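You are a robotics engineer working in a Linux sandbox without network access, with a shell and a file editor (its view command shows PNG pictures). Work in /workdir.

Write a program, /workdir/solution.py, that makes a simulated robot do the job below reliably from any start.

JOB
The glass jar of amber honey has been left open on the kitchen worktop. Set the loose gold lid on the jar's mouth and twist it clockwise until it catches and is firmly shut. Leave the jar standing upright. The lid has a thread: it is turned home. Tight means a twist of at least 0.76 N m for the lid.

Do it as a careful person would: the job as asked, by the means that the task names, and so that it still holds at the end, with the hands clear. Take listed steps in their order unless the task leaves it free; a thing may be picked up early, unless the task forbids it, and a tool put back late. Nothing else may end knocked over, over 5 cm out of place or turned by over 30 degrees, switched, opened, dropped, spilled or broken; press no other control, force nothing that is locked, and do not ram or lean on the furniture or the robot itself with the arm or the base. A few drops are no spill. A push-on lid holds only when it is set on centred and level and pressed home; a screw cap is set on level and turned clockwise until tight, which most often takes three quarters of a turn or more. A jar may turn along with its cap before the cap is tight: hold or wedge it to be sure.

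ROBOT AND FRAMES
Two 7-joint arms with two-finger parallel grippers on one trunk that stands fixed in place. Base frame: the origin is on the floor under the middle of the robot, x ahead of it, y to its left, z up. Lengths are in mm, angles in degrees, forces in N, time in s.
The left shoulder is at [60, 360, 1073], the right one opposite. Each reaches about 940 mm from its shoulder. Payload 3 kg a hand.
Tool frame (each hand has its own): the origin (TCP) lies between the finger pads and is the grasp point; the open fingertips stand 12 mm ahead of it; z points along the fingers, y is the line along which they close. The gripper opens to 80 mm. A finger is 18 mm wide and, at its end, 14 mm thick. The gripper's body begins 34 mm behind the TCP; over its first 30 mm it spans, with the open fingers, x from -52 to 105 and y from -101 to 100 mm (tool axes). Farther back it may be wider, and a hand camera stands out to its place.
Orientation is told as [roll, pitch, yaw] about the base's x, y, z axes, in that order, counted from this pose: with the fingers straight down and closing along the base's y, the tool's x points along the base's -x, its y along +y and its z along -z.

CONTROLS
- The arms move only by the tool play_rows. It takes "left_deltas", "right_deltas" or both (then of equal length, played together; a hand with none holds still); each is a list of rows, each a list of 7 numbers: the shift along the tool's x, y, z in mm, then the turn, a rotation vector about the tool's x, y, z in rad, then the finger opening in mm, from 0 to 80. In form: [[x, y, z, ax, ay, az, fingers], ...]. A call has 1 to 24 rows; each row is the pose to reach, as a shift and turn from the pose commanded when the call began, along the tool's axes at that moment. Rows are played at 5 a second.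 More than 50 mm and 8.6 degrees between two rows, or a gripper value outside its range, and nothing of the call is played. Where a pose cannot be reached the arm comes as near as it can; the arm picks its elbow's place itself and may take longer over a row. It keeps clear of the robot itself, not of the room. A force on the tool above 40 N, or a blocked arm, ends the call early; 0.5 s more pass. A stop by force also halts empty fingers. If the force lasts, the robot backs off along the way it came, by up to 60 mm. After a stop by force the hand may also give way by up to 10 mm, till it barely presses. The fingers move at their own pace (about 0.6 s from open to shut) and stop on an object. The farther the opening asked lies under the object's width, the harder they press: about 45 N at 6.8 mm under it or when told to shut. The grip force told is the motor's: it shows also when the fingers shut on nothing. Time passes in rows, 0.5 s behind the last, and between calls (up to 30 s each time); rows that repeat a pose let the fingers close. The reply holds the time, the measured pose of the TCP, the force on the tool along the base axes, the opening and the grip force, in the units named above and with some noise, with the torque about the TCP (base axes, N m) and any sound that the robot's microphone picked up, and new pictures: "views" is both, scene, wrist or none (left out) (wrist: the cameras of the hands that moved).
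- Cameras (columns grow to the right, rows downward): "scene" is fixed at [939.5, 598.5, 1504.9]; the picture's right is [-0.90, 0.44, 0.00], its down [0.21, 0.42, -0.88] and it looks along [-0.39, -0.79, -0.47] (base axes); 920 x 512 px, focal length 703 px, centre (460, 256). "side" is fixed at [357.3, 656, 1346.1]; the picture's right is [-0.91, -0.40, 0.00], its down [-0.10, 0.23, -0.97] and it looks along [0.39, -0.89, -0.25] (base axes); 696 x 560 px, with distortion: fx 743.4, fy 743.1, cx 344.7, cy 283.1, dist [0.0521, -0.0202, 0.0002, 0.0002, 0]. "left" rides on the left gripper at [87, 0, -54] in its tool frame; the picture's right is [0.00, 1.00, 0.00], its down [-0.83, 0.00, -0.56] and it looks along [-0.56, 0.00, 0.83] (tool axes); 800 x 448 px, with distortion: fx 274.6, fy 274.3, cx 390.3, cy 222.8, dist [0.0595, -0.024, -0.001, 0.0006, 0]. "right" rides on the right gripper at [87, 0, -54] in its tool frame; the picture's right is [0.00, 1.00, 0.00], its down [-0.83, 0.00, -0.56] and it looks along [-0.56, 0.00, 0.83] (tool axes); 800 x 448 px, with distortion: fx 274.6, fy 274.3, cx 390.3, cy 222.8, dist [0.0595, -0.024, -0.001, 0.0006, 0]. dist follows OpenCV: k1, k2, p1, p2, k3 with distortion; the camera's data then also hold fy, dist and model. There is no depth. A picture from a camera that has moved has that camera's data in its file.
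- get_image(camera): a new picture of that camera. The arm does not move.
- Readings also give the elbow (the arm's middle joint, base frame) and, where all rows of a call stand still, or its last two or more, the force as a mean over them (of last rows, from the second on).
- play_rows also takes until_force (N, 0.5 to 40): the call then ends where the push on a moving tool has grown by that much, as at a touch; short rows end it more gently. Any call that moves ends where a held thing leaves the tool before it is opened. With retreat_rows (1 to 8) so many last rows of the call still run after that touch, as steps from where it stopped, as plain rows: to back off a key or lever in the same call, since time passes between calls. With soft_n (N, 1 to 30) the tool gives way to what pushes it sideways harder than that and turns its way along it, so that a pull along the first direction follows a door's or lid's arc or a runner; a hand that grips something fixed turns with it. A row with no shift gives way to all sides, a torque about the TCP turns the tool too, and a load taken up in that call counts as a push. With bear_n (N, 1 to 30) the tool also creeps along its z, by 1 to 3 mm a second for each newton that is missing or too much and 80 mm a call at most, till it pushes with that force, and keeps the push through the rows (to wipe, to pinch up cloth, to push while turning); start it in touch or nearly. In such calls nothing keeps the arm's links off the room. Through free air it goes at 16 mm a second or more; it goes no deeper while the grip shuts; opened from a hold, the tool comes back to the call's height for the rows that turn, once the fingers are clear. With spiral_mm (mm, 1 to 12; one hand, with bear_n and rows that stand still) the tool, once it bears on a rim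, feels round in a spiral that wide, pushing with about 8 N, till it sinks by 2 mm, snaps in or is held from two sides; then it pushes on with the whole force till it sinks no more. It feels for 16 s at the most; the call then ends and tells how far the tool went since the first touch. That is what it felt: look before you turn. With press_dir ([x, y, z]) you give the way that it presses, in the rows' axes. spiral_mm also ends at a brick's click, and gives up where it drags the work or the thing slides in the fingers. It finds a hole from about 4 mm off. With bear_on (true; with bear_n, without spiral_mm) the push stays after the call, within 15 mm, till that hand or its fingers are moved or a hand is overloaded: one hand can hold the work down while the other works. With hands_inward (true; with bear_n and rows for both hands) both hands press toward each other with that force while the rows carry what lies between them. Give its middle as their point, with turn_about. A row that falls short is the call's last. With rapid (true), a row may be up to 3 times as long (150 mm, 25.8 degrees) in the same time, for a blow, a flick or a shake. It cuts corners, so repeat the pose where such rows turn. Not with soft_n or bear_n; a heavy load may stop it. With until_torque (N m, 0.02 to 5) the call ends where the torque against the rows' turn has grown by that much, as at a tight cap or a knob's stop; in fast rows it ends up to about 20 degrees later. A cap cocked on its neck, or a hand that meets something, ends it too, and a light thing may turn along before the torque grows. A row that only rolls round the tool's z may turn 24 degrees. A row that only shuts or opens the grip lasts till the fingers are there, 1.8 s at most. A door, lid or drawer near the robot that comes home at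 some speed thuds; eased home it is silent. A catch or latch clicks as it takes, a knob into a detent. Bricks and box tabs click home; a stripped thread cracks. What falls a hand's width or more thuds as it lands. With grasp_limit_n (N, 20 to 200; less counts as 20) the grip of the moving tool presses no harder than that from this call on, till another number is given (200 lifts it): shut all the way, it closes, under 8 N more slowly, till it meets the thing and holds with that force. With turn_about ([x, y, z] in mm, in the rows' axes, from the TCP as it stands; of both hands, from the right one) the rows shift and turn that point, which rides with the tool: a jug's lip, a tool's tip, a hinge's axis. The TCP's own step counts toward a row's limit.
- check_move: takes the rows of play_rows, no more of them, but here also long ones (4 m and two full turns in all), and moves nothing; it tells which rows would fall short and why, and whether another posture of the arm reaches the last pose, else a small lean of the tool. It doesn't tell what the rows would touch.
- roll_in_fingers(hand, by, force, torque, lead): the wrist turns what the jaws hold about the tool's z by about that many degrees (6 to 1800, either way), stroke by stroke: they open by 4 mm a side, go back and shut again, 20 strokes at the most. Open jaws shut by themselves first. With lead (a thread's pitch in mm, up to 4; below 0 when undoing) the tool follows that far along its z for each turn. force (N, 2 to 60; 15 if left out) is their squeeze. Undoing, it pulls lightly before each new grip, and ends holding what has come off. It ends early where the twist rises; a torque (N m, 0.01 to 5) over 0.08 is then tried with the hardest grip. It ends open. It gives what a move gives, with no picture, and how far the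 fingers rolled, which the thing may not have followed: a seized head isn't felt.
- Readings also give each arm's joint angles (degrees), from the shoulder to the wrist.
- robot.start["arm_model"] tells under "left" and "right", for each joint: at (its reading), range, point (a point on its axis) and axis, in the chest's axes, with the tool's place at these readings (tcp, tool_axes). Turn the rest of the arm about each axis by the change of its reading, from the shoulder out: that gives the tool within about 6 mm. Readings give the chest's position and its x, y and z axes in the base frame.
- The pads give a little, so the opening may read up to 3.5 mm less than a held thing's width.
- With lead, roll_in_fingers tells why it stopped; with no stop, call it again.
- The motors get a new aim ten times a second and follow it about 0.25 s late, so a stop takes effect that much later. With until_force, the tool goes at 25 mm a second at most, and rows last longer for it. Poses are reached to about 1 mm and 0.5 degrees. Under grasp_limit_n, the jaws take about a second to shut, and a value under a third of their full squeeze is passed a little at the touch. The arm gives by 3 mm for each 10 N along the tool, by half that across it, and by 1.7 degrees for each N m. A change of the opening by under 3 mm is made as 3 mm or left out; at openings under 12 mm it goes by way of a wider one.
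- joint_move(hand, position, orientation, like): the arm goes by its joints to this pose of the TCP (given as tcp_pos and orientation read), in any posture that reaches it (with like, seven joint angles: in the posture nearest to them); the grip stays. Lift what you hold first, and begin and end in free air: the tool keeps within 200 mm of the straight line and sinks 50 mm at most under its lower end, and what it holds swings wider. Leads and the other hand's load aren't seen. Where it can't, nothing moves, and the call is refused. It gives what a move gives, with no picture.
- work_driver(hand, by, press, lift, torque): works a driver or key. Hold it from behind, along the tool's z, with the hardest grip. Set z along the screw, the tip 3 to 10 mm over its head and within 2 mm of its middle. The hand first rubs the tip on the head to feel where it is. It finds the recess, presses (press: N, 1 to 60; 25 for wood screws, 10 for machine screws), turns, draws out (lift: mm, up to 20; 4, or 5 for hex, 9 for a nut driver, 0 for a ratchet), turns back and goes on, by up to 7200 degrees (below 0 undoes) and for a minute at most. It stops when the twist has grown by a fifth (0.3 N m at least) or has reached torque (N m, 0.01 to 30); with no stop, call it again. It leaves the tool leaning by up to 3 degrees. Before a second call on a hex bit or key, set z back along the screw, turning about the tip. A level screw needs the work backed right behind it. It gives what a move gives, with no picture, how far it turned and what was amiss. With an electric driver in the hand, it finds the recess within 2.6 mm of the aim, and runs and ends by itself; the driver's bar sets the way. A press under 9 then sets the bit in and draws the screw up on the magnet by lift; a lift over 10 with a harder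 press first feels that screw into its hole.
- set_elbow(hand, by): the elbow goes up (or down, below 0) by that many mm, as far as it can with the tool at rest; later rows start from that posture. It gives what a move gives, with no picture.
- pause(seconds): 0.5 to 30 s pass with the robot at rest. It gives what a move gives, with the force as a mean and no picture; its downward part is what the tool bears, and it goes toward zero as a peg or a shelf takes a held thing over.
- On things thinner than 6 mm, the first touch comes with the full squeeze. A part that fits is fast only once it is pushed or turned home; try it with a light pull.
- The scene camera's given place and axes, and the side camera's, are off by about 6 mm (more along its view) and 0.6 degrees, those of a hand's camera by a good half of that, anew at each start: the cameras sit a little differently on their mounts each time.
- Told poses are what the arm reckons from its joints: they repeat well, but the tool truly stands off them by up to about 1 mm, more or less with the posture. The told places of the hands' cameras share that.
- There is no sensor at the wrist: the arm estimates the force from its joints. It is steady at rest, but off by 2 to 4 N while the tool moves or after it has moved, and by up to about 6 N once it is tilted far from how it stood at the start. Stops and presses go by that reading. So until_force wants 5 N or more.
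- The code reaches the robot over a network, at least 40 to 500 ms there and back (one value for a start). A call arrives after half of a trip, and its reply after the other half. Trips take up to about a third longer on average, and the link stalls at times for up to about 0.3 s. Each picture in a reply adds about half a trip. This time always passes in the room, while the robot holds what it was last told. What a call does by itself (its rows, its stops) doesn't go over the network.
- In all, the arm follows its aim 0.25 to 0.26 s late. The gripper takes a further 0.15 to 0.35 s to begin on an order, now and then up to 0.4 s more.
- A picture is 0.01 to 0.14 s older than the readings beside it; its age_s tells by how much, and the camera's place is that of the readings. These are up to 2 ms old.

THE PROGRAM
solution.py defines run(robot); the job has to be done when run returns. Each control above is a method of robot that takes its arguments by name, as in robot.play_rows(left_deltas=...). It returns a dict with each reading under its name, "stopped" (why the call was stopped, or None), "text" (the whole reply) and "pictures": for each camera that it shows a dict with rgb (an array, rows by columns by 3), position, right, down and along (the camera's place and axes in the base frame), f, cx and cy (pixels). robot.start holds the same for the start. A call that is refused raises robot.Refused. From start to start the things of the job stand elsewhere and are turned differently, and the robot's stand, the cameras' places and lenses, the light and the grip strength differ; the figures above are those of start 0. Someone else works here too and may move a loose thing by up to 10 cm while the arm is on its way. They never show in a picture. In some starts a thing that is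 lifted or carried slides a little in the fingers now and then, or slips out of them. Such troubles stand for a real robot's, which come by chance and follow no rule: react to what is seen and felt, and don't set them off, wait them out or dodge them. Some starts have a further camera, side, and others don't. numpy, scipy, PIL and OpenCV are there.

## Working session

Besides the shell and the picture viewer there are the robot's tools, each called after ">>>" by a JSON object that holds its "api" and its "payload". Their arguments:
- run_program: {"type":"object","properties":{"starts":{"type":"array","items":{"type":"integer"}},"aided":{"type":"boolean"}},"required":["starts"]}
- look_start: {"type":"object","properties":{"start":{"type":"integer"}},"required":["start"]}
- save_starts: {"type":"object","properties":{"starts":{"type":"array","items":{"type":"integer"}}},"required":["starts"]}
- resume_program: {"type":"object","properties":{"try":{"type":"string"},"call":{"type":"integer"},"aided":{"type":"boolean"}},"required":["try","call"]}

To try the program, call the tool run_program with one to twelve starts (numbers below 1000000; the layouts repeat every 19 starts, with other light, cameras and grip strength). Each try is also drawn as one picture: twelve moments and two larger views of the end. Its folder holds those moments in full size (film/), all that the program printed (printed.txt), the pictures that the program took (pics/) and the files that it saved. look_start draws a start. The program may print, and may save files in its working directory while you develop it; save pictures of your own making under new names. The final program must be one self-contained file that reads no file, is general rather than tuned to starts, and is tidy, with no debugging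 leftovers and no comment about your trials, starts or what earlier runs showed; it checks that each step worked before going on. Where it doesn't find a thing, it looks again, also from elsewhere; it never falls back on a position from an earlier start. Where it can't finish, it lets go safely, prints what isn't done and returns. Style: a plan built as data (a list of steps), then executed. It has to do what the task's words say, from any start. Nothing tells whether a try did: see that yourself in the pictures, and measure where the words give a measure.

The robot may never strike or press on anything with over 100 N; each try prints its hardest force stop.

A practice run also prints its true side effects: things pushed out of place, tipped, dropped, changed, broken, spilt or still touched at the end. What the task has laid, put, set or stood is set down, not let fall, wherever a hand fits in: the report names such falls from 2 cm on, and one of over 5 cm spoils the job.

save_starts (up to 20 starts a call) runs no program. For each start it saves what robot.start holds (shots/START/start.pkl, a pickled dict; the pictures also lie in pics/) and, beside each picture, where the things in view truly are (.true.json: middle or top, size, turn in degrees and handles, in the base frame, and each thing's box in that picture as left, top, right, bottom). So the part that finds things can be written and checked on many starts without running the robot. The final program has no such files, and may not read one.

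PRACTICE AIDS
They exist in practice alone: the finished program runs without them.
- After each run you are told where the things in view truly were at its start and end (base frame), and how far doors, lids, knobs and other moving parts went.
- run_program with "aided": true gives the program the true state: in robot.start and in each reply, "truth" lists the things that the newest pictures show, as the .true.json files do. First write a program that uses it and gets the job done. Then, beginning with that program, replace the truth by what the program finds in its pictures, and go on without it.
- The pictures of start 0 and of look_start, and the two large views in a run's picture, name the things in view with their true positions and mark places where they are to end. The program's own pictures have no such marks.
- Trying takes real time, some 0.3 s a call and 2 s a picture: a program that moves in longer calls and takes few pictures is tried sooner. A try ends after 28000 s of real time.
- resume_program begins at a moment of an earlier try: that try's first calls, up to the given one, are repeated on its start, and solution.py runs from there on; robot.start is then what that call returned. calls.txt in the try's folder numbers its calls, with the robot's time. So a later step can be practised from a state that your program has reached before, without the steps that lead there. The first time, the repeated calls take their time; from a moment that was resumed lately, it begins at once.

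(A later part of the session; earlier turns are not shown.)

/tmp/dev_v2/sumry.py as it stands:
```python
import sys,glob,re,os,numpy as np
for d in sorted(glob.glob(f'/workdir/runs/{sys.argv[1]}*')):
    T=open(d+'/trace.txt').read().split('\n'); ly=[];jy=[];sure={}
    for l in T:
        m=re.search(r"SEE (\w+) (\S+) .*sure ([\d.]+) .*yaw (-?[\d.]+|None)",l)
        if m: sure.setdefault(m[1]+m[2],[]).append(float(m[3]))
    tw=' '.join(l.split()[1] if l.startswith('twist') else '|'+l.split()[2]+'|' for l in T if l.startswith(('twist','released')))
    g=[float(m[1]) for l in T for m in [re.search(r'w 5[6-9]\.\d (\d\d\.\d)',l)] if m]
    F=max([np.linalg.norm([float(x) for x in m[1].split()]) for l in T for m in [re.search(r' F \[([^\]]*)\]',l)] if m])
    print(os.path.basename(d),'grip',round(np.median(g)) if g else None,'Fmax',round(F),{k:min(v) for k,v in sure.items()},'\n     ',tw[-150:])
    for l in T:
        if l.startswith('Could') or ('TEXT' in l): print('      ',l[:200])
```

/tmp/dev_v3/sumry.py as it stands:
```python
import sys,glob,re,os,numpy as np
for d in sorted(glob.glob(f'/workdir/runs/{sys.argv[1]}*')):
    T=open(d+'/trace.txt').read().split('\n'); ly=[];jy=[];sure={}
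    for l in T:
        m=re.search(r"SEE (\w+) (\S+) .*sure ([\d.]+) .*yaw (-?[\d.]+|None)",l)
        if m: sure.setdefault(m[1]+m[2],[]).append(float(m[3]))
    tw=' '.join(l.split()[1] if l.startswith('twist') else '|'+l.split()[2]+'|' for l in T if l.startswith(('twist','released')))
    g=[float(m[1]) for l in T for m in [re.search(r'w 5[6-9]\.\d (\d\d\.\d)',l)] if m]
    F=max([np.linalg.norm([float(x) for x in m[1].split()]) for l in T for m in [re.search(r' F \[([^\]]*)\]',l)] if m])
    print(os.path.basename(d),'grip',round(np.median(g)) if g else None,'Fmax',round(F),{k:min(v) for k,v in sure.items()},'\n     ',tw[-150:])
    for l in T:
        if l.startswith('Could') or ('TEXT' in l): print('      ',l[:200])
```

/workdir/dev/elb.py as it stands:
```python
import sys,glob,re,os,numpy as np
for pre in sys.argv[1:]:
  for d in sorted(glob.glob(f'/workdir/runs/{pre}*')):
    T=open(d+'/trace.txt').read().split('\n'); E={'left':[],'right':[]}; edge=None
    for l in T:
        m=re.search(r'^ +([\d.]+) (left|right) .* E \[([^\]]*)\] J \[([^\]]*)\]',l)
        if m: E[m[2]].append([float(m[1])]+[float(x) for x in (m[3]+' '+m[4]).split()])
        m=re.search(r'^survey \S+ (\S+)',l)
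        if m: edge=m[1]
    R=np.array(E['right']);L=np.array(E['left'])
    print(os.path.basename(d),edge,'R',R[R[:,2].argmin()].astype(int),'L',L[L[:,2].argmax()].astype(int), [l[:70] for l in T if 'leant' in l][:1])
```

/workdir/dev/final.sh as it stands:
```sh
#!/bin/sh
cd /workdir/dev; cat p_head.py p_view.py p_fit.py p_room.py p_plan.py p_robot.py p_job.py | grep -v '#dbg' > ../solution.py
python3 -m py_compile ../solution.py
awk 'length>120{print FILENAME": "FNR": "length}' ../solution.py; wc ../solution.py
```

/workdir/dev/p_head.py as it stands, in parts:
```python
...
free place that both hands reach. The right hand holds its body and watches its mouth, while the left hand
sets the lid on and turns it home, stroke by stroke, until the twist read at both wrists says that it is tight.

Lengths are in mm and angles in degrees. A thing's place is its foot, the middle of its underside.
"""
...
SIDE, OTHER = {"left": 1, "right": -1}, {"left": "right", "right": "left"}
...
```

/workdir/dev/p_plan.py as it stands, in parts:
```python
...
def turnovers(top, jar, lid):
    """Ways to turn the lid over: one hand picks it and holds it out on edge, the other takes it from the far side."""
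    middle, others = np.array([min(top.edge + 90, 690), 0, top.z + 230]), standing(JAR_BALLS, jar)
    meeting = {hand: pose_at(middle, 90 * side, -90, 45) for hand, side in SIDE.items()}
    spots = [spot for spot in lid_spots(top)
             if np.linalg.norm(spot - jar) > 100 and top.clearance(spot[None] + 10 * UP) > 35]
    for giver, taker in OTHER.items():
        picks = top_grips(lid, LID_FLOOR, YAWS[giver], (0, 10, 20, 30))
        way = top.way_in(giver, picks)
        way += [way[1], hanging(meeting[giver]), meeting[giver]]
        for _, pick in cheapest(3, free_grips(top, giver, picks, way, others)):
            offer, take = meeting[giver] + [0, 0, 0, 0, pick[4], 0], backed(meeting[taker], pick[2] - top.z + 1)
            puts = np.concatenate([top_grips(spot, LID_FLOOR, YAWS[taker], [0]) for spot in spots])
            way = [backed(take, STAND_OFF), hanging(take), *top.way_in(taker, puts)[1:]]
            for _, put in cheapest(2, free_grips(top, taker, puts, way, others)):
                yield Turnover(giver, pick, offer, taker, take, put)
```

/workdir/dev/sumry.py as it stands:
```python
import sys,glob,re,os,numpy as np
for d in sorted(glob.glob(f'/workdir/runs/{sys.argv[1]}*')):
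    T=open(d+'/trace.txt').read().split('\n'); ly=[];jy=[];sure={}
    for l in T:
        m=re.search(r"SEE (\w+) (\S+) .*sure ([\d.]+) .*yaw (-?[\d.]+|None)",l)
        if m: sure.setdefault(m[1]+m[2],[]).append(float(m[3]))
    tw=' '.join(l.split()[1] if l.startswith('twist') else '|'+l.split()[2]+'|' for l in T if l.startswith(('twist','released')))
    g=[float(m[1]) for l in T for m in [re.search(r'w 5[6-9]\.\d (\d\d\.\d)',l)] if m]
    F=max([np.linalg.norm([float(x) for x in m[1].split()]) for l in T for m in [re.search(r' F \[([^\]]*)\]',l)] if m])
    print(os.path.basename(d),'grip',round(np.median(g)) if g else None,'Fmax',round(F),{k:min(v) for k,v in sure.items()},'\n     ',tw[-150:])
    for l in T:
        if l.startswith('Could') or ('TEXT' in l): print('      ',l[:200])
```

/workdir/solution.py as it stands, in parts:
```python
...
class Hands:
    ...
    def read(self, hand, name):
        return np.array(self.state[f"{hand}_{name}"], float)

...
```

>>> {"api": "run_program", "payload": {"starts": [402,404,407,412,413,417,399,400,401,403], "aided": true}}

```text
start 402: the program ran to its end; ended at 237 s after 125 calls; force stops 0; side effects: none; picture: runs/036_start402/film.png
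truly, at the start (base frame, mm): honey jar middle [803.0, 113.0, 958.0], turned -7.0 degrees; lid middle [788.0, 230.0, 1111.0], turned -100.0 degrees; lid middle [680.0, 140.0, 917.0], turned 90.0 degrees; shelf stable milk carton middle [788.0, 230.0, 1011.0], turned -100.0 degrees
truly, at the end (base frame, mm): honey jar middle [659.0, -40.0, 958.0], turned -9.0 degrees; lid middle [788.0, 230.0, 1111.0], turned -100.0 degrees; shelf stable milk carton middle [788.0, 230.0, 1011.0], turned -100.0 degrees; lid middle [659.0, -40.0, 1003.0], turned 113.0 degrees; tumbler middle [900.0, -230.0, 956.0], turned 90.0 degrees; kettle lid middle [978.0, 65.0, 1125.0], turned to -0.0 degrees (shut 0.0, open 82.0); kettle switch middle [881.0, 13.0, 948.0], turned to 0.0 degrees (shut 0.0, open 14.0)
truly, parts that move: kettle lid turns from 0 (shut) to 82 (open) degrees: -0 at the start, -0 to -0 on the way, -0 at the end; kettle switch turns from 0 (shut) to 14 (open) degrees: 0 at the start, 0 to 0 on the way, 0 at the end
Could not bring the jar within reach of both hands: the move was stopped: stopped in row 8 (right hand): the held thing left the tool; the commanded pose is now the measured one.
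The jar stands upright, and its lid is shut with a twist of 1.31 N m.

start 404: the program ran to its end; ended at 148 s after 80 calls; force stops 0; side effects: none; picture: runs/036_start404/film.png
truly, at the start (base frame, mm): honey jar middle [600.0, -65.0, 958.0], turned 179.0 degrees; lid middle [738.0, 230.0, 1111.0], turned -100.0 degrees; shelf stable milk carton middle [738.0, 230.0, 1011.0], turned -100.0 degrees; lid middle [499.0, 40.0, 917.0], turned 90.0 degrees; kettle lid middle [928.0, 65.0, 1125.0], turned to -0.0 degrees (shut 0.0, open 82.0); kettle switch middle [831.0, 13.0, 948.0], turned to 0.0 degrees (shut 0.0, open 14.0); wall cupboard light button middle [833.0, 400.0, 1406.0], slid to -0.0 (shut 0.0, open 2.0); kettle middle [928.0, 37.0, 1024.0], turned -90.0 degrees; kettle base middle [928.0, 68.0, 921.0], turned -90.0 degrees
truly, at the end (base frame, mm): honey jar middle [602.0, -65.0, 958.0], turned 178.0 degrees; lid middle [738.0, 230.0, 1111.0], turned -100.0 degrees; shelf stable milk carton middle [738.0, 230.0, 1011.0], turned -100.0 degrees; lid middle [602.0, -65.0, 1003.0], turned -179.0 degrees; tumbler middle [719.0, -330.0, 956.0], turned 90.0 degrees; lid middle [847.0, -270.0, 1030.0], turned -80.0 degrees; cocoa tin middle [847.0, -270.0, 973.0], turned -80.0 degrees; wall cupboard light button middle [833.0, 400.0, 1406.0], slid to -0.0 (shut 0.0, open 2.0); kettle lid middle [928.0, 65.0, 1125.0], turned to -0.0 degrees (shut 0.0, open 82.0); kettle switch middle [831.0, 13.0, 948.0], turned to 0.0 degrees (shut 0.0, open 14.0); kettle middle [928.0, 37.0, 1024.0], turned -90.0 degrees
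truly, parts that move: kettle lid turns from 0 (shut) to 82 (open) degrees: -0 at the start, -0 to -0 on the way, -0 at the end; kettle switch turns from 0 (shut) to 14 (open) degrees: 0 at the start, 0 to 0 on the way, 0 at the end; wall cupboard light button slides from 0 (shut) to 2 (open) mm: -0 at the start, -0 to -0 on the way, -0 at the end; kitchen unit cupboard door turns from 0 (shut) to 94 (open) degrees: 0 at the start, 0 to 0 on the way, 0 at the end
The jar stands upright, and its lid is shut with a twist of 1.24 N m.

start 407: the program ran to its end; ended at 210 s after 99 calls; force stops 0; side effects: none; picture: runs/036_start407/film.png
truly, at the start (base frame, mm): honey jar middle [791.0, 65.0, 958.0], turned 39.0 degrees; lid middle [788.0, 230.0, 1111.0], turned -100.0 degrees; shelf stable milk carton middle [788.0, 230.0, 1011.0], turned -100.0 degrees; lid middle [570.0, 40.0, 917.0], turned 90.0 degrees; tumbler middle [790.0, -330.0, 956.0], turned 90.0 degrees; lid middle [918.0, -270.0, 1030.0], turned -80.0 degrees; kettle switch middle [881.0, 13.0, 948.0], turned to 0.0 degrees (shut 0.0, open 14.0); cocoa tin middle [918.0, -270.0, 973.0], turned -80.0 degrees
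truly, at the end (base frame, mm): honey jar middle [625.0, -71.0, 958.0], turned 38.0 degrees; lid middle [788.0, 230.0, 1111.0], turned -100.0 degrees; lid middle [625.0, -71.0, 1003.0], turned -167.0 degrees; shelf stable milk carton middle [788.0, 230.0, 1011.0], turned -100.0 degrees; tumbler middle [790.0, -330.0, 956.0], turned 90.0 degrees; lid middle [918.0, -270.0, 1030.0], turned -80.0 degrees; cocoa tin middle [918.0, -270.0, 973.0], turned -80.0 degrees; kettle lid middle [978.0, 65.0, 1125.0], turned to -0.0 degrees (shut 0.0, open 82.0); kettle switch middle [881.0, 13.0, 948.0], turned to 0.0 degrees (shut 0.0, open 14.0)
truly, parts that move: kettle switch turns from 0 (shut) to 14 (open) degrees: 0 at the start, 0 to 0 on the way, 0 at the end; kettle lid turns from 0 (shut) to 82 (open) degrees: -0 at the start, -0 to -0 on the way, -0 at the end; kitchen unit cupboard door turns from 0 (shut) to 94 (open) degrees: 0 at the start, 0 to 0 on the way, 0 at the end
The jar stands upright, and its lid is shut with a twist of 1.21 N m.

start 412: the program ran to its end; ended at 182 s after 96 calls; force stops 0; side effects: none; picture: runs/036_start412/film.png
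truly, at the start (base frame, mm): honey jar middle [748.0, -163.0, 958.0], turned -29.0 degrees; lid middle [788.0, 230.0, 1111.0], turned -100.0 degrees; shelf stable milk carton middle [788.0, 230.0, 1011.0], turned -100.0 degrees; lid middle [680.0, 90.0, 917.0], turned 90.0 degrees; wall cupboard light button middle [883.0, 400.0, 1406.0], slid to -0.0 (shut 0.0, open 2.0); kettle lid middle [978.0, 65.0, 1125.0], turned to -0.0 degrees (shut 0.0, open 82.0)
truly, at the end (base frame, mm): honey jar middle [655.0, -70.0, 958.0], turned -30.0 degrees; lid middle [788.0, 230.0, 1111.0], turned -100.0 degrees; shelf stable milk carton middle [788.0, 230.0, 1011.0], turned -100.0 degrees; lid middle [655.0, -70.0, 1003.0], turned 132.0 degrees; tumbler middle [900.0, -280.0, 956.0], turned 90.0 degrees; wall cupboard light button middle [883.0, 400.0, 1406.0], slid to -0.0 (shut 0.0, open 2.0); kettle lid middle [978.0, 65.0, 1125.0], turned to -0.0 degrees (shut 0.0, open 82.0); kettle switch middle [881.0, 13.0, 948.0], turned to 0.0 degrees (shut 0.0, open 14.0)
truly, parts that move: wall cupboard light button slides from 0 (shut) to 2 (open) mm: -0 at the start, -0 to -0 on the way, -0 at the end; kettle lid turns from 0 (shut) to 82 (open) degrees: -0 at the start, -0 to -0 on the way, -0 at the end; kettle switch turns from 0 (shut) to 14 (open) degrees: 0 at the start, 0 to 0 on the way, 0 at the end
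The jar stands upright, and its lid is shut with a twist of 1.19 N m.

start 413: the program ran to its end; ended at 193 s after 92 calls; force stops 0; side effects: none; picture: runs/036_start413/film.png
truly, at the start (base frame, mm): honey jar middle [755.0, -7.0, 958.0], turned -153.0 degrees; lid middle [738.0, 230.0, 1111.0], turned -100.0 degrees; shelf stable milk carton middle [738.0, 230.0, 1011.0], turned -100.0 degrees; lid middle [571.0, 40.0, 917.0], turned 90.0 degrees; wall cupboard light button middle [833.0, 400.0, 1406.0], slid to -0.0 (shut 0.0, open 2.0); tumbler middle [791.0, -330.0, 956.0], turned 90.0 degrees; lid middle [919.0, -270.0, 1030.0], turned -80.0 degrees; kettle lid middle [928.0, 65.0, 1125.0], turned to -0.0 degrees (shut 0.0, open 82.0); kettle switch middle [831.0, 13.0, 948.0], turned to 0.0 degrees (shut 0.0, open 14.0); cocoa tin middle [919.0, -270.0, 973.0], turned -80.0 degrees
truly, at the end (base frame, mm): honey jar middle [609.0, -70.0, 958.0], turned -154.0 degrees; lid middle [738.0, 230.0, 1111.0], turned -100.0 degrees; shelf stable milk carton middle [738.0, 230.0, 1011.0], turned -100.0 degrees; lid middle [609.0, -70.0, 1003.0], turned -168.0 degrees; tumbler middle [791.0, -330.0, 956.0], turned 90.0 degrees; lid middle [919.0, -270.0, 1030.0], turned -80.0 degrees; wall cupboard light button middle [833.0, 400.0, 1406.0], slid to -0.0 (shut 0.0, open 2.0); kettle lid middle [928.0, 65.0, 1125.0], turned to -0.0 degrees (shut 0.0, open 82.0); cocoa tin middle [919.0, -270.0, 973.0], turned -80.0 degrees; kettle switch middle [831.0, 13.0, 948.0], turned to 0.0 degrees (shut 0.0, open 14.0); kettle middle [928.0, 37.0, 1024.0], turned -90.0 degrees
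truly, parts that move: wall cupboard light button slides from 0 (shut) to 2 (open) mm: -0 at the start, -0 to -0 on the way, -0 at the end; kettle lid turns from 0 (shut) to 82 (open) degrees: -0 at the start, -0 to -0 on the way, -0 at the end; kettle switch turns from 0 (shut) to 14 (open) degrees: 0 at the start, 0 to 0 on the way, 0 at the end; kitchen unit cupboard door turns from 0 (shut) to 94 (open) degrees: 0 at the start, 0 to 0 on the way, 0 at the end
The jar stands upright, and its lid is shut with a twist of 1.26 N m.

start 417: the program ran to its end; ended at 170 s after 95 calls; force stops 0; side effects: none; picture: runs/036_start417/film.png
truly, at the start (base frame, mm): honey jar middle [626.0, -100.0, 958.0], turned 106.0 degrees; lid middle [738.0, 230.0, 1111.0], turned -100.0 degrees; shelf stable milk carton middle [738.0, 230.0, 1011.0], turned -100.0 degrees; tumbler middle [751.0, -330.0, 956.0], turned 90.0 degrees; lid middle [531.0, 40.0, 917.0], turned 90.0 degrees; lid middle [879.0, -270.0, 1030.0], turned -80.0 degrees
truly, at the end (base frame, mm): honey jar middle [545.0, -70.0, 958.0], turned 100.0 degrees; lid middle [738.0, 230.0, 1111.0], turned -100.0 degrees; shelf stable milk carton middle [738.0, 230.0, 1011.0], turned -100.0 degrees; lid middle [545.0, -70.0, 1003.0], turned -170.0 degrees; tumbler middle [751.0, -330.0, 956.0], turned 90.0 degrees; lid middle [879.0, -270.0, 1030.0], turned -80.0 degrees; cocoa tin middle [879.0, -270.0, 973.0], turned -80.0 degrees; kettle lid middle [929.0, 65.0, 1125.0], turned to -0.0 degrees (shut 0.0, open 82.0); kettle switch middle [831.0, 12.0, 948.0], turned to 0.0 degrees (shut 0.0, open 14.0); kettle middle [928.0, 37.0, 1024.0], turned -90.0 degrees
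truly, parts that move: kettle lid turns from 0 (shut) to 82 (open) degrees: -0 at the start, -0 to -0 on the way, -0 at the end; kettle switch turns from 0 (shut) to 14 (open) degrees: 0 at the start, 0 to 0 on the way, 0 at the end; kitchen unit cupboard door turns from 0 (shut) to 94 (open) degrees: 0 at the start, 0 to 0 on the way, 0 at the end
The jar stands upright, and its lid is shut with a twist of 1.17 N m.

start 399: the program ran to its end; ended at 200 s after 92 calls; force stops 0; side effects: none; picture: runs/036_start399/film.png
truly, at the start (base frame, mm): honey jar middle [755.0, -74.0, 958.0], turned 10.0 degrees; lid middle [888.0, 230.0, 1111.0], turned -100.0 degrees; shelf stable milk carton middle [888.0, 230.0, 1011.0], turned -100.0 degrees
truly, at the end (base frame, mm): honey jar middle [695.0, -70.0, 958.0], turned 9.0 degrees; lid middle [695.0, -70.0, 1003.0], turned 136.0 degrees; lid middle [888.0, 230.0, 1111.0], turned -100.0 degrees; shelf stable milk carton middle [888.0, 230.0, 1011.0], turned -100.0 degrees
truly, parts that move: kettle lid turns from 0 (shut) to 82 (open) degrees: -0 at the start, -0 to -0 on the way, -0 at the end; kettle switch turns from 0 (shut) to 14 (open) degrees: 0 at the start, 0 to 0 on the way, 0 at the end
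The jar stands upright, and its lid is shut with a twist of 0.99 N m.

start 400: the program ran to its end; ended at 148 s after 82 calls; force stops 0; side effects: none; picture: runs/036_start400/film.png
truly, at the start (base frame, mm): honey jar middle [726.0, -59.0, 958.0], turned -179.0 degrees; lid middle [838.0, 230.0, 1111.0], turned -100.0 degrees; lid middle [730.0, 106.0, 917.0], turned 90.0 degrees; shelf stable milk carton middle [838.0, 230.0, 1011.0], turned -100.0 degrees
truly, at the end (base frame, mm): honey jar middle [729.0, -58.0, 958.0], turned 179.0 degrees; lid middle [838.0, 230.0, 1111.0], turned -100.0 degrees; lid middle [729.0, -58.0, 1003.0], turned 145.0 degrees; shelf stable milk carton middle [838.0, 230.0, 1011.0], turned -100.0 degrees; tumbler middle [950.0, -264.0, 956.0], turned 90.0 degrees
truly, parts that move: kettle lid turns from 0 (shut) to 82 (open) degrees: -0 at the start, -0 to -0 on the way, -0 at the end; kettle switch turns from 0 (shut) to 14 (open) degrees: 0 at the start, 0 to 0 on the way, 0 at the end
The jar stands upright, and its lid is shut with a twist of 1.09 N m.

start 401: the program ran to its end; ended at 269 s after 129 calls; force stops 0; side effects: none; picture: runs/036_start401/film.png
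truly, at the start (base frame, mm): honey jar middle [799.0, -131.0, 958.0], turned -152.0 degrees; lid middle [838.0, 180.0, 1111.0], turned -100.0 degrees; lid middle [730.0, 71.0, 917.0], turned 90.0 degrees; shelf stable milk carton middle [838.0, 180.0, 1011.0], turned -100.0 degrees
truly, at the end (base frame, mm): honey jar middle [646.0, -70.0, 958.0], turned -155.0 degrees; lid middle [646.0, -70.0, 1003.0], turned 105.0 degrees; lid middle [838.0, 180.0, 1111.0], turned -100.0 degrees; shelf stable milk carton middle [838.0, 180.0, 1011.0], turned -100.0 degrees; tumbler middle [950.0, -299.0, 956.0], turned 90.0 degrees
truly, parts that move: kettle lid turns from 0 (shut) to 82 (open) degrees: -0 at the start, -0 to -0 on the way, -0 at the end; kettle switch turns from 0 (shut) to 14 (open) degrees: 0 at the start, 0 to 0 on the way, 0 at the end
Could not bring the jar within reach of both hands: the move was stopped: stopped in row 9 (right hand): the held thing left the tool; the commanded pose is now the measured one.
The jar stands upright, and its lid is shut with a twist of 1.25 N m.

start 403: the program ran to its end; ended at 214 s after 107 calls; force stops 0; side effects: none; picture: runs/036_start403/film.png
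truly, at the start (base frame, mm): honey jar middle [806.0, 76.0, 958.0], turned 72.0 degrees; lid middle [838.0, 230.0, 1111.0], turned -100.0 degrees; shelf stable milk carton middle [838.0, 230.0, 1011.0], turned -100.0 degrees; lid middle [688.0, 40.0, 917.0], turned 90.0 degrees
truly, at the end (base frame, mm): honey jar middle [707.0, -70.0, 958.0], turned 72.0 degrees; lid middle [838.0, 230.0, 1111.0], turned -100.0 degrees; lid middle [707.0, -70.0, 1003.0], turned -170.0 degrees; shelf stable milk carton middle [838.0, 230.0, 1011.0], turned -100.0 degrees; tumbler middle [908.0, -330.0, 956.0], turned 90.0 degrees
truly, parts that move: kettle lid turns from 0 (shut) to 82 (open) degrees: -0 at the start, -0 to -0 on the way, -0 at the end; kettle switch turns from 0 (shut) to 14 (open) degrees: 0 at the start, 0 to 0 on the way, 0 at the end; kitchen unit cupboard door turns from 0 (shut) to 94 (open) degrees: 0 at the start, 0 to 0 on the way, 0 at the end
The jar stands upright, and its lid is shut with a twist of 1.13 N m.
```

```bash
cd /workdir/dev; python3 sumry.py 036_; python3 elb.py 036_
```

```text
036_start399 grip 44 Fmax 8 {'findjar': 0.66, 'findlid': 0.91, 'seejar': 0.68, "seejar's": 0.86, 'seelid': 0.84, 'donelid': 0.82} 
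      0.6 0.8 0.92 1.06 0.88 |0.99|
036_start400 grip 40 Fmax 9 {'findjar': 0.7, 'findlid': 0.91, 'seejar': 0.56, "seejar's": 0.73, 'seelid': 0.83, 'donelid': 0.83} 
      0.71 0.94 1.14 1.1 0.93 |1.09|
036_start401 grip 34 Fmax 10 {'findjar': 0.6, 'findlid': 0.88, 'seejar': 0.6, "seejar's": 0.59, 'seelid': 0.85, 'donelid': 0.83} 
      0.53 0.77 0.82 0.69 0.6 0.79 0.93 0.84 0.94 1.11 1.25 |1.25|
       Could not bring the jar within reach of both hands: the move was stopped: stopped in row 9 (right hand): the held thing left the tool; the commanded pose is now the measured one
036_start402 grip 42 Fmax 10 {'findjar': 0.62, 'findlid': 0.9, 'seejar': 0.55, "seejar's": 0.8, 'seelid': 0.85, 'donelid': 0.84} 
      0.5 0.84 0.91 0.98 1.08 1.03 1.12 1.32 |1.32|
       Could not bring the jar within reach of both hands: the move was stopped: stopped in row 8 (right hand): the held thing left the tool; the commanded pose is now the measured one
036_start403 grip 38 Fmax 6 {'findjar': 0.66, 'findlid': 0.91, 'seejar': 0.6, "seejar's": 0.94, 'seelid': 0.88, 'donelid': 0.84} 
      0.52 0.68 0.7 0.83 0.86 0.91 0.92 0.58 0.65 0.7 1.02 1.22 |1.13|
036_start404 grip 39 Fmax 9 {'findjar': 0.71, 'findlid': 0.85, 'seejar': 0.68, "seejar's": 0.94, 'seelid': 0.77, 'donelid': 0.83} 
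      0.64 0.7 0.62 0.71 0.92 0.95 1.12 1.24 |1.24|
036_start407 grip 43 Fmax 10 {'findjar': 0.63, 'findlid': 0.9, 'seejar': 0.63, "seejar's": 0.91, 'seelid': 0.85, 'donelid': 0.85} 
      0.37 0.4 0.61 0.72 0.97 1.1 1.17 |1.21|
036_start412 grip 37 Fmax 9 {'findjar': 0.64, 'findlid': 0.91, 'seejar': 0.65, "seejar's": 0.8, 'seelid': 0.85, 'donelid': 0.83} 
      0.7 0.92 0.84 0.76 0.81 0.68 0.62 0.7 0.84 1.07 1.2 |1.19|
036_start413 grip 47 Fmax 9 {'findjar': 0.65, 'findlid': 0.93, 'seejar': 0.59, "seejar's": 0.82, 'seelid': 0.86, 'donelid': 0.85} 
      0.55 0.57 0.62 0.75 0.9 1.06 1.24 |1.26|
036_start417 grip 47 Fmax 7 {'findjar': 0.74, 'findlid': 0.93, 'seejar': 0.51, "seejar's": 0.84, 'seelid': 0.86, 'donelid': 0.85} 
      0.58 0.38 0.52 0.65 0.8 0.95 1.14 1.22 |1.16|
036_start399 625.0 R [  63   95 -359 1398   16   -9   -6  118    6   51  -18] L [ 187   93  350 1398    4   -9    6  118    8   51  -20] []
036_start400 577.0 R [  42  338 -364 1244   -2   44    5   87   79   86   50] L [ 137   69  359 1399   11  -13    0  123    6   51  -18] []
036_start401 575.0 R [ 134  268 -363 1325   -3   25    5  118   89   78   38] L [  88   41  361 1399    9  -18    2  128    7   50  -18] []
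036_start402 527.0 R [  21   -7 -379 1392   14  -27   -2  136    4   52  -14] L [  22  -10  365 1392    8  -27    4  136    8   52  -18] []
036_start403 575.0 R [  63   73 -372 1399   22  -13  -11  123    3   51  -16] L [ 201   70  356 1399    9  -13    2  123    7   51  -18] []
036_start404 475.0 R [  21  -54 -374 1379    9  -35    3  142    8   54  -16] L [  21  -55  377 1378   10  -35    3  142    7   53  -15] []
036_start407 523.0 R [  26   -3 -375 1393   13  -26   -1  136    5   51  -15] L [  26   -7  357 1393    5  -26    6  136   10   51  -19] []
036_start412 525.0 R [  56   71 -362 1399   14  -13   -3  123    6   51  -17] L [  20   -9  363 1392    8  -27    4  136    8   52  -18] []
036_start413 477.0 R [  24  -59 -377 1377   10  -36    3  142    7   54  -15] L [  24  -60  372 1377    9  -36    4  142    8   55  -16] []
036_start417 475.0 R [  53   71 -368 1399   19  -13   -8  123    4   51  -16] L [  20  -57  384 1377   12  -36    1  142    6   54  -14] []
```

```bash
cd /workdir/dev; python3 - <<'E'
s=open('p_plan.py').read()
old="""    for giver, taker in OTHER.items():
        picks"""
new="""    if not spots:
        return
    for giver, taker in OTHER.items():
        picks"""
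assert old in s
open('p_plan.py','w').write(s.replace(old,new))
s=open('p_head.py').read()
old="""until the twist read at both wrists says that it is tight.
"""
new="""until the twist read at both wrists says that it is tight.
After a setback the hands set down what they hold and survey anew; a lid that fell on its back is turned over.
"""
assert old in s
open('p_head.py','w').write(s.replace(old,new))
E
./final.sh; cat > lint.py <<'E'
import ast,builtins,re,collections
src=open('/workdir/solution.py').read(); T=ast.parse(src)
loads=collections.Counter(); stores=set(); attrs=collections.Counter(); defs=set(); aset=set()
for n in ast.walk(T):
    if isinstance(n,ast.Name): (loads.update([n.id]) if isinstance(n.ctx,ast.Load) else stores.add(n.id))
    elif isinstance(n,ast.Attribute): (attrs.update([n.attr]) if isinstance(n.ctx,ast.Load) else aset.add(n.attr))
    elif isinstance(n,(ast.FunctionDef,ast.ClassDef)): defs.add(n.name)
    elif isinstance(n,ast.arg): stores.add(n.arg)
    elif isinstance(n,ast.alias): stores.add(n.asname or n.name)
    elif isinstance(n,ast.ExceptHandler) and n.name: stores.add(n.name)
print('undefined',[k for k in loads if k not in stores|defs and not hasattr(builtins,k)])
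print('unused',[k for k in stores|defs if not loads[k] and not attrs[k]], [k for k in aset if not attrs[k]])
for f in ast.walk(T):
    if isinstance(f,ast.FunctionDef):
        L={n.id for n in ast.walk(f) if isinstance(n,ast.Name) and isinstance(n.ctx,ast.Load)}
        S={n.id for n in ast.walk(f) if isinstance(n,ast.Name) and isinstance(n.ctx,ast.Store)}|{a.arg for a in f.args.args}
        if S-L-{'_','self'}: print('local unused',f.name,S-L-{'_','self'})
print(re.findall(r'.*(?:dbg|truth|open\(|log\(\'|pickle|start \d|trial).*',src))
E
python3 lint.py; sed -n 1,14p ../solution.py; grep -n "#" ../solution.py | cut -c1-150
```

```text
 1024  6262 50863 ../solution.py
undefined []
unused ['__init__', '_'] []
[]
"""Screw the loose gold lid onto the honey jar.

The hand cameras survey the worktop and find the jar and the lid by their outlines. The jar is brought to a
free place that both hands reach. The right hand holds its body and watches its mouth, while the left hand
sets the lid on and turns it home, stroke by stroke, until the twist read at both wrists says that it is tight.
After a setback the hands set down what they hold and survey anew; a lid that fell on its back is turned over.

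Lengths are in mm and angles in degrees. A thing's place is its foot, the middle of its underside.
"""
import contextlib
import itertools
from collections import Counter, namedtuple

import cv2
23:LEVEL, UPRIGHT, FREE = np.eye(6)[:2], np.eye(6)[:3], np.eye(6)[:5]      # the shifts and turns that a fit may make
25:RIM_HEIGHT = 96.0           # of the jar's mouth over its foot
27:SEAT_DEPTH = 7.5            # how far the lid sinks over the mouth before its thread takes
29:TIGHT = 0.76                # N m
30:TWIST_SURE, TWIST_AIM = TIGHT + 0.22, TIGHT + 0.4   # the arms read a twist only roughly
31:NECK_GRIP, BODY_GRIP, LID_GRIP = 53.0, 68.5, 58.5   # widths that the fingers read
32:STAND_OFF = 80.0            # how far back from a grip a hand stops to look
33:TWIST_TILT = 22.0           # keeps the twisting hand off the holding hand's camera
34:STROKE = (45.0, -25.0)      # yaws of the twisting hand against the holding hand
245:# A part is the hull of some circles (radius, height over the thing's foot) and the tint in which it stands out.
246:# Its outline counts where it faces down by less than `dip`, and may be blurred over `blur` mm.
248:# A shape is seen where at least the share `enough` of its parts' outlines lies on clear edges.
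343:# The open hand and its wrist as balls: x, y, z in the tool's axes, and radius.
376:        # The work stays near the robot's middle, and leaves the holding arm room where a wall ends the worktop.
384:        # Space is solid unless the worktop was seen through it, or it lies well away from any thing's foot.
402:        # Wall cupboards hang over the back of a worktop.
436:# Things as balls: x, y, z from the foot, and radius.
440:MARGINS = (10.0, 3.0)       # kept from other things: a wide one where that can be had
441:NECK_FLOOR, LID_FLOOR = RIM_HEIGHT - 13, 3.0        # how near to a thing's foot the fingertips come
442:CARRY = 18.0 * UP           # low, but the jar cannot drag while its neck is still between the fingers
678:        self.looked_from = {}           # for each hand at work, in the order in which they came
679:        self.way_down = {}              # for a hand that has the lid aloft: how to take it back to the worktop
681:        self.jar = self.lid = None      # their feet
685:    # Looking
720:    # Handling
830:    # Steps
983:# After a setback the work goes on with the step `fallback`.
1008:    troubles = (Setback, robot.Refused, ValueError, cv2.error)     # the last two: pictures that give no measure
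```

>>> {"api": "run_program", "payload": {"starts": [519,520,521,522,523,524,525,526,527,528,529,530]}}

```text
start 519: the program ran to its end; ended at 222 s after 102 calls; force stops 0; side effects: none; picture: runs/037_start519/film.png
truly, at the start (base frame, mm): honey jar middle [823.0, 55.0, 958.0], turned 103.0 degrees; lid middle [838.0, 230.0, 1111.0], turned -100.0 degrees; shelf stable milk carton middle [838.0, 230.0, 1011.0], turned -100.0 degrees; lid middle [730.0, -2.0, 917.0], turned 90.0 degrees
truly, at the end (base frame, mm): honey jar middle [645.0, -69.0, 958.0], turned 94.0 degrees; lid middle [838.0, 230.0, 1111.0], turned -100.0 degrees; lid middle [645.0, -69.0, 1003.0], turned -153.0 degrees; shelf stable milk carton middle [838.0, 230.0, 1011.0], turned -100.0 degrees; tumbler middle [950.0, -372.0, 956.0], turned 90.0 degrees
truly, parts that move: kettle lid turns from 0 (shut) to 82 (open) degrees: -0 at the start, -0 to -0 on the way, -0 at the end; kettle switch turns from 0 (shut) to 14 (open) degrees: 0 at the start, 0 to 0 on the way, 0 at the end; kitchen unit cupboard door turns from 0 (shut) to 94 (open) degrees: 0 at the start, 0 to 0 on the way, 0 at the end
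The jar stands upright, and its lid is shut with a twist of 1.21 N m.

start 520: the program ran to its end; ended at 202 s after 106 calls; force stops 0; side effects: none; picture: runs/037_start520/film.png
truly, at the start (base frame, mm): honey jar middle [705.0, -181.0, 958.0], turned -12.0 degrees; lid middle [838.0, 230.0, 1111.0], turned -100.0 degrees
truly, at the end (base frame, mm): honey jar middle [646.0, -70.0, 958.0], turned -21.0 degrees; lid middle [838.0, 230.0, 1111.0], turned -100.0 degrees; lid middle [646.0, -70.0, 1003.0], turned 144.0 degrees; shelf stable milk carton middle [838.0, 230.0, 1011.0], turned -100.0 degrees
truly, parts that move: kettle lid turns from 0 (shut) to 82 (open) degrees: -0 at the start, -0 to -0 on the way, -0 at the end; kettle switch turns from 0 (shut) to 14 (open) degrees: 0 at the start, 0 to 0 on the way, 0 at the end
The jar stands upright, and its lid is shut with a twist of 1.14 N m.

start 521: the program ran to its end; ended at 239 s after 120 calls; force stops 0; side effects: none; picture: runs/037_start521/film.png
truly, at the start (base frame, mm): honey jar middle [791.0, 65.0, 958.0], turned 39.0 degrees; lid middle [788.0, 230.0, 1111.0], turned -100.0 degrees; shelf stable milk carton middle [788.0, 230.0, 1011.0], turned -100.0 degrees; lid middle [570.0, 40.0, 917.0], turned 90.0 degrees; lid middle [918.0, -270.0, 1030.0], turned -80.0 degrees; tumbler middle [790.0, -330.0, 956.0], turned 90.0 degrees; cocoa tin middle [918.0, -270.0, 973.0], turned -80.0 degrees
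truly, at the end (base frame, mm): honey jar middle [648.0, -41.0, 958.0], turned 40.0 degrees; lid middle [788.0, 230.0, 1111.0], turned -100.0 degrees; shelf stable milk carton middle [788.0, 230.0, 1011.0], turned -100.0 degrees; lid middle [648.0, -41.0, 1003.0], turned -168.0 degrees; tumbler middle [790.0, -330.0, 956.0], turned 90.0 degrees; lid middle [918.0, -270.0, 1030.0], turned -80.0 degrees; cocoa tin middle [918.0, -270.0, 973.0], turned -80.0 degrees; kettle lid middle [979.0, 65.0, 1125.0], turned to -0.0 degrees (shut 0.0, open 82.0); kettle switch middle [881.0, 12.0, 948.0], turned to 0.0 degrees (shut 0.0, open 14.0)
truly, parts that move: kettle lid turns from 0 (shut) to 82 (open) degrees: -0 at the start, -0 to -0 on the way, -0 at the end; kettle switch turns from 0 (shut) to 14 (open) degrees: 0 at the start, 0 to 0 on the way, 0 at the end; kitchen unit cupboard door turns from 0 (shut) to 94 (open) degrees: 0 at the start, 0 to 0 on the way, 0 at the end
Could not bring the jar within reach of both hands: the move was stopped: stopped in row 5 (right hand): the held thing left the tool; the commanded pose is now the measured one.
The jar stands upright, and its lid is shut with a twist of 1.18 N m.

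start 522: the program ran to its end; ended at 199 s after 101 calls; force stops 0; side effects: none; picture: runs/037_start522/film.png
truly, at the start (base frame, mm): honey jar middle [798.0, -79.0, 958.0], turned 23.0 degrees; lid middle [888.0, 230.0, 1111.0], turned -100.0 degrees; lid middle [662.0, 40.0, 917.0], turned 90.0 degrees; shelf stable milk carton middle [888.0, 230.0, 1011.0], turned -100.0 degrees; tumbler middle [882.0, -330.0, 956.0], turned 90.0 degrees; lid middle [1010.0, -270.0, 1030.0], turned -80.0 degrees
truly, at the end (base frame, mm): honey jar middle [695.0, -70.0, 958.0], turned 19.0 degrees; lid middle [695.0, -70.0, 1003.0], turned -176.0 degrees; lid middle [888.0, 230.0, 1111.0], turned -100.0 degrees; shelf stable milk carton middle [888.0, 230.0, 1011.0], turned -100.0 degrees; tumbler middle [882.0, -330.0, 956.0], turned 90.0 degrees; lid middle [1010.0, -270.0, 1030.0], turned -80.0 degrees; cocoa tin middle [1010.0, -270.0, 973.0], turned -80.0 degrees
truly, parts that move: kettle lid turns from 0 (shut) to 82 (open) degrees: -0 at the start, -0 to -0 on the way, -0 at the end; kettle switch turns from 0 (shut) to 14 (open) degrees: 0 at the start, 0 to 0 on the way, 0 at the end; kitchen unit cupboard door turns from 0 (shut) to 94 (open) degrees: 0 at the start, 0 to 0 on the way, 0 at the end
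The jar stands upright, and its lid is shut with a twist of 1.18 N m.

start 523: the program ran to its end; ended at 212 s after 103 calls; force stops 0; side effects: none; picture: runs/037_start523/film.png
truly, at the start (base frame, mm): honey jar middle [757.0, -52.0, 958.0], turned 18.0 degrees; lid middle [838.0, 230.0, 1111.0], turned -100.0 degrees; shelf stable milk carton middle [838.0, 230.0, 1011.0], turned -100.0 degrees; lid middle [786.0, 40.0, 917.0], turned 90.0 degrees; wall cupboard light button middle [933.0, 400.0, 1406.0], slid to -0.0 (shut 0.0, open 2.0); kettle lid middle [1029.0, 65.0, 1125.0], turned to -0.0 degrees (shut 0.0, open 82.0); kettle switch middle [931.0, 12.0, 948.0], turned to 0.0 degrees (shut 0.0, open 14.0)
truly, at the end (base frame, mm): honey jar middle [644.0, -70.0, 958.0], turned 18.0 degrees; lid middle [838.0, 230.0, 1111.0], turned -100.0 degrees; lid middle [644.0, -70.0, 1003.0], turned 119.0 degrees; shelf stable milk carton middle [838.0, 230.0, 1011.0], turned -100.0 degrees; wall cupboard light button middle [933.0, 400.0, 1406.0], slid to -0.0 (shut 0.0, open 2.0)
truly, parts that move: wall cupboard light button slides from 0 (shut) to 2 (open) mm: -0 at the start, -0 to -0 on the way, -0 at the end; kettle lid turns from 0 (shut) to 82 (open) degrees: -0 at the start, -0 to -0 on the way, -0 at the end; kettle switch turns from 0 (shut) to 14 (open) degrees: 0 at the start, 0 to 0 on the way, 0 at the end
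The jar stands upright, and its lid is shut with a twist of 1.20 N m.

start 524: the program ran to its end; ended at 178 s after 95 calls; force stops 0; side effects: none; picture: runs/037_start524/film.png
truly, at the start (base frame, mm): honey jar middle [835.0, -115.0, 958.0], turned 16.0 degrees; lid middle [838.0, 180.0, 1111.0], turned -100.0 degrees; shelf stable milk carton middle [838.0, 180.0, 1011.0], turned -100.0 degrees; lid middle [730.0, 125.0, 917.0], turned 90.0 degrees; kettle lid middle [1028.0, 15.0, 1125.0], turned to -0.0 degrees (shut 0.0, open 82.0)
truly, at the end (base frame, mm): honey jar middle [704.0, -71.0, 958.0], turned 15.0 degrees; lid middle [838.0, 180.0, 1111.0], turned -100.0 degrees; lid middle [704.0, -71.0, 1003.0], turned 126.0 degrees; shelf stable milk carton middle [838.0, 180.0, 1011.0], turned -100.0 degrees; tumbler middle [950.0, -245.0, 956.0], turned 90.0 degrees
truly, parts that move: kettle lid turns from 0 (shut) to 82 (open) degrees: -0 at the start, -0 to -0 on the way, -0 at the end; kettle switch turns from 0 (shut) to 14 (open) degrees: 0 at the start, 0 to 0 on the way, 0 at the end
The jar stands upright, and its lid is shut with a twist of 1.19 N m.

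start 525: the program ran to its end; ended at 445 s after 240 calls; force stops 0; side effects: none; picture: runs/037_start525/film.png
truly, at the start (base frame, mm): honey jar middle [843.0, -86.0, 958.0], turned 28.0 degrees; lid middle [888.0, 230.0, 1111.0], turned -100.0 degrees
truly, at the end (base frame, mm): honey jar middle [695.0, -70.0, 958.0], turned 10.0 degrees; lid middle [695.0, -70.0, 1003.0], turned 104.0 degrees; lid middle [888.0, 230.0, 1111.0], turned -100.0 degrees; shelf stable milk carton middle [888.0, 230.0, 1011.0], turned -100.0 degrees
truly, parts that move: kettle lid turns from 0 (shut) to 82 (open) degrees: -0 at the start, -0 to -0 on the way, -0 at the end; kettle switch turns from 0 (shut) to 14 (open) degrees: 0 at the start, 0 to 0 on the way, 0 at the end
Could not bring the jar within reach of both hands: the move was stopped: stopped in row 6 (right hand): the held thing left the tool; the commanded pose is now the measured one.
Could not bring the jar within reach of both hands: the move was stopped: stopped in row 10 (right hand): the held thing left the tool; the commanded pose is now the measured one.
Could not bring the jar within reach of both hands: the move was stopped: stopped in row 6 (right hand): the held thing left the tool; the commanded pose is now the measured one.
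Could not bring the jar within reach of both hands: the move was stopped: stopped in row 9 (right hand): the held thing left the tool; the commanded pose is now the measured one.
Could not bring the jar within reach of both hands: the move was stopped: stopped in row 5 (right hand): the held thing left the tool; the commanded pose is now the measured one.
The jar stands upright, and its lid is shut with a twist of 1.06 N m.

start 526: the program ran to its end; ended at 200 s after 101 calls; force stops 0; side effects: none; picture: runs/037_start526/film.png
truly, at the start (base frame, mm): honey jar middle [748.0, -163.0, 958.0], turned -29.0 degrees; lid middle [788.0, 230.0, 1111.0], turned -100.0 degrees; lid middle [680.0, 90.0, 917.0], turned 90.0 degrees; shelf stable milk carton middle [788.0, 230.0, 1011.0], turned -100.0 degrees
truly, at the end (base frame, mm): honey jar middle [654.0, -70.0, 958.0], turned -32.0 degrees; lid middle [788.0, 230.0, 1111.0], turned -100.0 degrees; lid middle [654.0, -70.0, 1003.0], turned 130.0 degrees; shelf stable milk carton middle [788.0, 230.0, 1011.0], turned -100.0 degrees; tumbler middle [900.0, -280.0, 956.0], turned 90.0 degrees; kettle lid middle [979.0, 65.0, 1125.0], turned to -0.0 degrees (shut 0.0, open 82.0); kettle switch middle [881.0, 12.0, 948.0], turned to 0.0 degrees (shut 0.0, open 14.0)
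truly, parts that move: kettle lid turns from 0 (shut) to 82 (open) degrees: -0 at the start, -0 to -0 on the way, -0 at the end; kettle switch turns from 0 (shut) to 14 (open) degrees: 0 at the start, 0 to 0 on the way, 0 at the end
The jar stands upright, and its lid is shut with a twist of 1.24 N m.

start 527: the program ran to its end; ended at 183 s after 94 calls; force stops 0; side effects: none; picture: runs/037_start527/film.png
truly, at the start (base frame, mm): honey jar middle [755.0, -7.0, 958.0], turned -153.0 degrees; lid middle [738.0, 230.0, 1111.0], turned -100.0 degrees; shelf stable milk carton middle [738.0, 230.0, 1011.0], turned -100.0 degrees; lid middle [571.0, 40.0, 917.0], turned 90.0 degrees; tumbler middle [791.0, -330.0, 956.0], turned 90.0 degrees; kettle lid middle [928.0, 65.0, 1125.0], turned to -0.0 degrees (shut 0.0, open 82.0); kettle switch middle [831.0, 13.0, 948.0], turned to 0.0 degrees (shut 0.0, open 14.0); lid middle [919.0, -270.0, 1030.0], turned -80.0 degrees; kettle middle [928.0, 37.0, 1024.0], turned -90.0 degrees
truly, at the end (base frame, mm): honey jar middle [606.0, -70.0, 958.0], turned -154.0 degrees; lid middle [738.0, 230.0, 1111.0], turned -100.0 degrees; shelf stable milk carton middle [738.0, 230.0, 1011.0], turned -100.0 degrees; lid middle [606.0, -70.0, 1003.0], turned -169.0 degrees; tumbler middle [791.0, -330.0, 956.0], turned 90.0 degrees; lid middle [919.0, -270.0, 1030.0], turned -80.0 degrees; kettle lid middle [928.0, 65.0, 1125.0], turned to -0.0 degrees (shut 0.0, open 82.0); cocoa tin middle [919.0, -270.0, 973.0], turned -80.0 degrees; kettle switch middle [831.0, 13.0, 948.0], turned to 0.0 degrees (shut 0.0, open 14.0); kettle middle [928.0, 37.0, 1024.0], turned -90.0 degrees
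truly, parts that move: kettle lid turns from 0 (shut) to 82 (open) degrees: -0 at the start, -0 to -0 on the way, -0 at the end; kettle switch turns from 0 (shut) to 14 (open) degrees: 0 at the start, 0 to 0 on the way, 0 at the end; kitchen unit cupboard door turns from 0 (shut) to 94 (open) degrees: 0 at the start, 0 to 0 on the way, 0 at the end
The jar stands upright, and its lid is shut with a twist of 1.23 N m.

start 528: the program ran to its end; ended at 188 s after 99 calls; force stops 0; side effects: none; picture: runs/037_start528/film.png
truly, at the start (base frame, mm): honey jar middle [881.0, -119.0, 958.0], turned -112.0 degrees; lid middle [838.0, 230.0, 1111.0], turned -100.0 degrees; shelf stable milk carton middle [838.0, 230.0, 1011.0], turned -100.0 degrees; lid middle [730.0, 86.0, 917.0], turned 90.0 degrees
truly, at the end (base frame, mm): honey jar middle [706.0, -68.0, 958.0], turned -112.0 degrees; lid middle [838.0, 230.0, 1111.0], turned -100.0 degrees; lid middle [706.0, -68.0, 1003.0], turned 159.0 degrees; shelf stable milk carton middle [838.0, 230.0, 1011.0], turned -100.0 degrees; tumbler middle [950.0, -284.0, 956.0], turned 90.0 degrees; wall cupboard light button middle [933.0, 400.0, 1406.0], slid to -0.0 (shut 0.0, open 2.0)
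truly, parts that move: wall cupboard light button slides from 0 (shut) to 2 (open) mm: -0 at the start, -0 to -0 on the way, -0 at the end; kettle lid turns from 0 (shut) to 82 (open) degrees: -0 at the start, -0 to -0 on the way, -0 at the end; kettle switch turns from 0 (shut) to 14 (open) degrees: 0 at the start, 0 to 0 on the way, 0 at the end
The jar stands upright, and its lid is shut with a twist of 1.18 N m.

start 529: the program ran to its end; ended at 194 s after 111 calls; force stops 0; side effects: none; picture: runs/037_start529/film.png
truly, at the start (base frame, mm): honey jar middle [851.0, -103.0, 958.0], turned 118.0 degrees; lid middle [838.0, 230.0, 1111.0], turned -100.0 degrees; lid middle [730.0, 143.0, 917.0], turned 90.0 degrees; shelf stable milk carton middle [838.0, 230.0, 1011.0], turned -100.0 degrees
truly, at the end (base frame, mm): honey jar middle [707.0, -64.0, 958.0], turned 110.0 degrees; lid middle [838.0, 230.0, 1111.0], turned -100.0 degrees; lid middle [707.0, -64.0, 1003.0], turned 132.0 degrees; shelf stable milk carton middle [838.0, 230.0, 1011.0], turned -100.0 degrees; tumbler middle [950.0, -227.0, 956.0], turned 90.0 degrees
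truly, parts that move: kettle lid turns from 0 (shut) to 82 (open) degrees: -0 at the start, -0 to -0 on the way, -0 at the end; kettle switch turns from 0 (shut) to 14 (open) degrees: 0 at the start, 0 to 0 on the way, 0 at the end
The jar stands upright, and its lid is shut with a twist of 1.28 N m.

start 530: the program ran to its end; ended at 193 s after 97 calls; force stops 0; side effects: none; picture: runs/037_start530/film.png
truly, at the start (base frame, mm): honey jar middle [801.0, -155.0, 958.0], turned -11.0 degrees
truly, at the end (base frame, mm): honey jar middle [696.0, -67.0, 958.0], turned -15.0 degrees; lid middle [696.0, -67.0, 1003.0], turned 130.0 degrees; lid middle [888.0, 230.0, 1111.0], turned -100.0 degrees; shelf stable milk carton middle [888.0, 230.0, 1011.0], turned -100.0 degrees
truly, parts that move: kettle lid turns from 0 (shut) to 82 (open) degrees: -0 at the start, -0 to -0 on the way, -0 at the end; kettle switch turns from 0 (shut) to 14 (open) degrees: 0 at the start, 0 to 0 on the way, 0 at the end
The jar stands upright, and its lid is shut with a twist of 1.10 N m.
```

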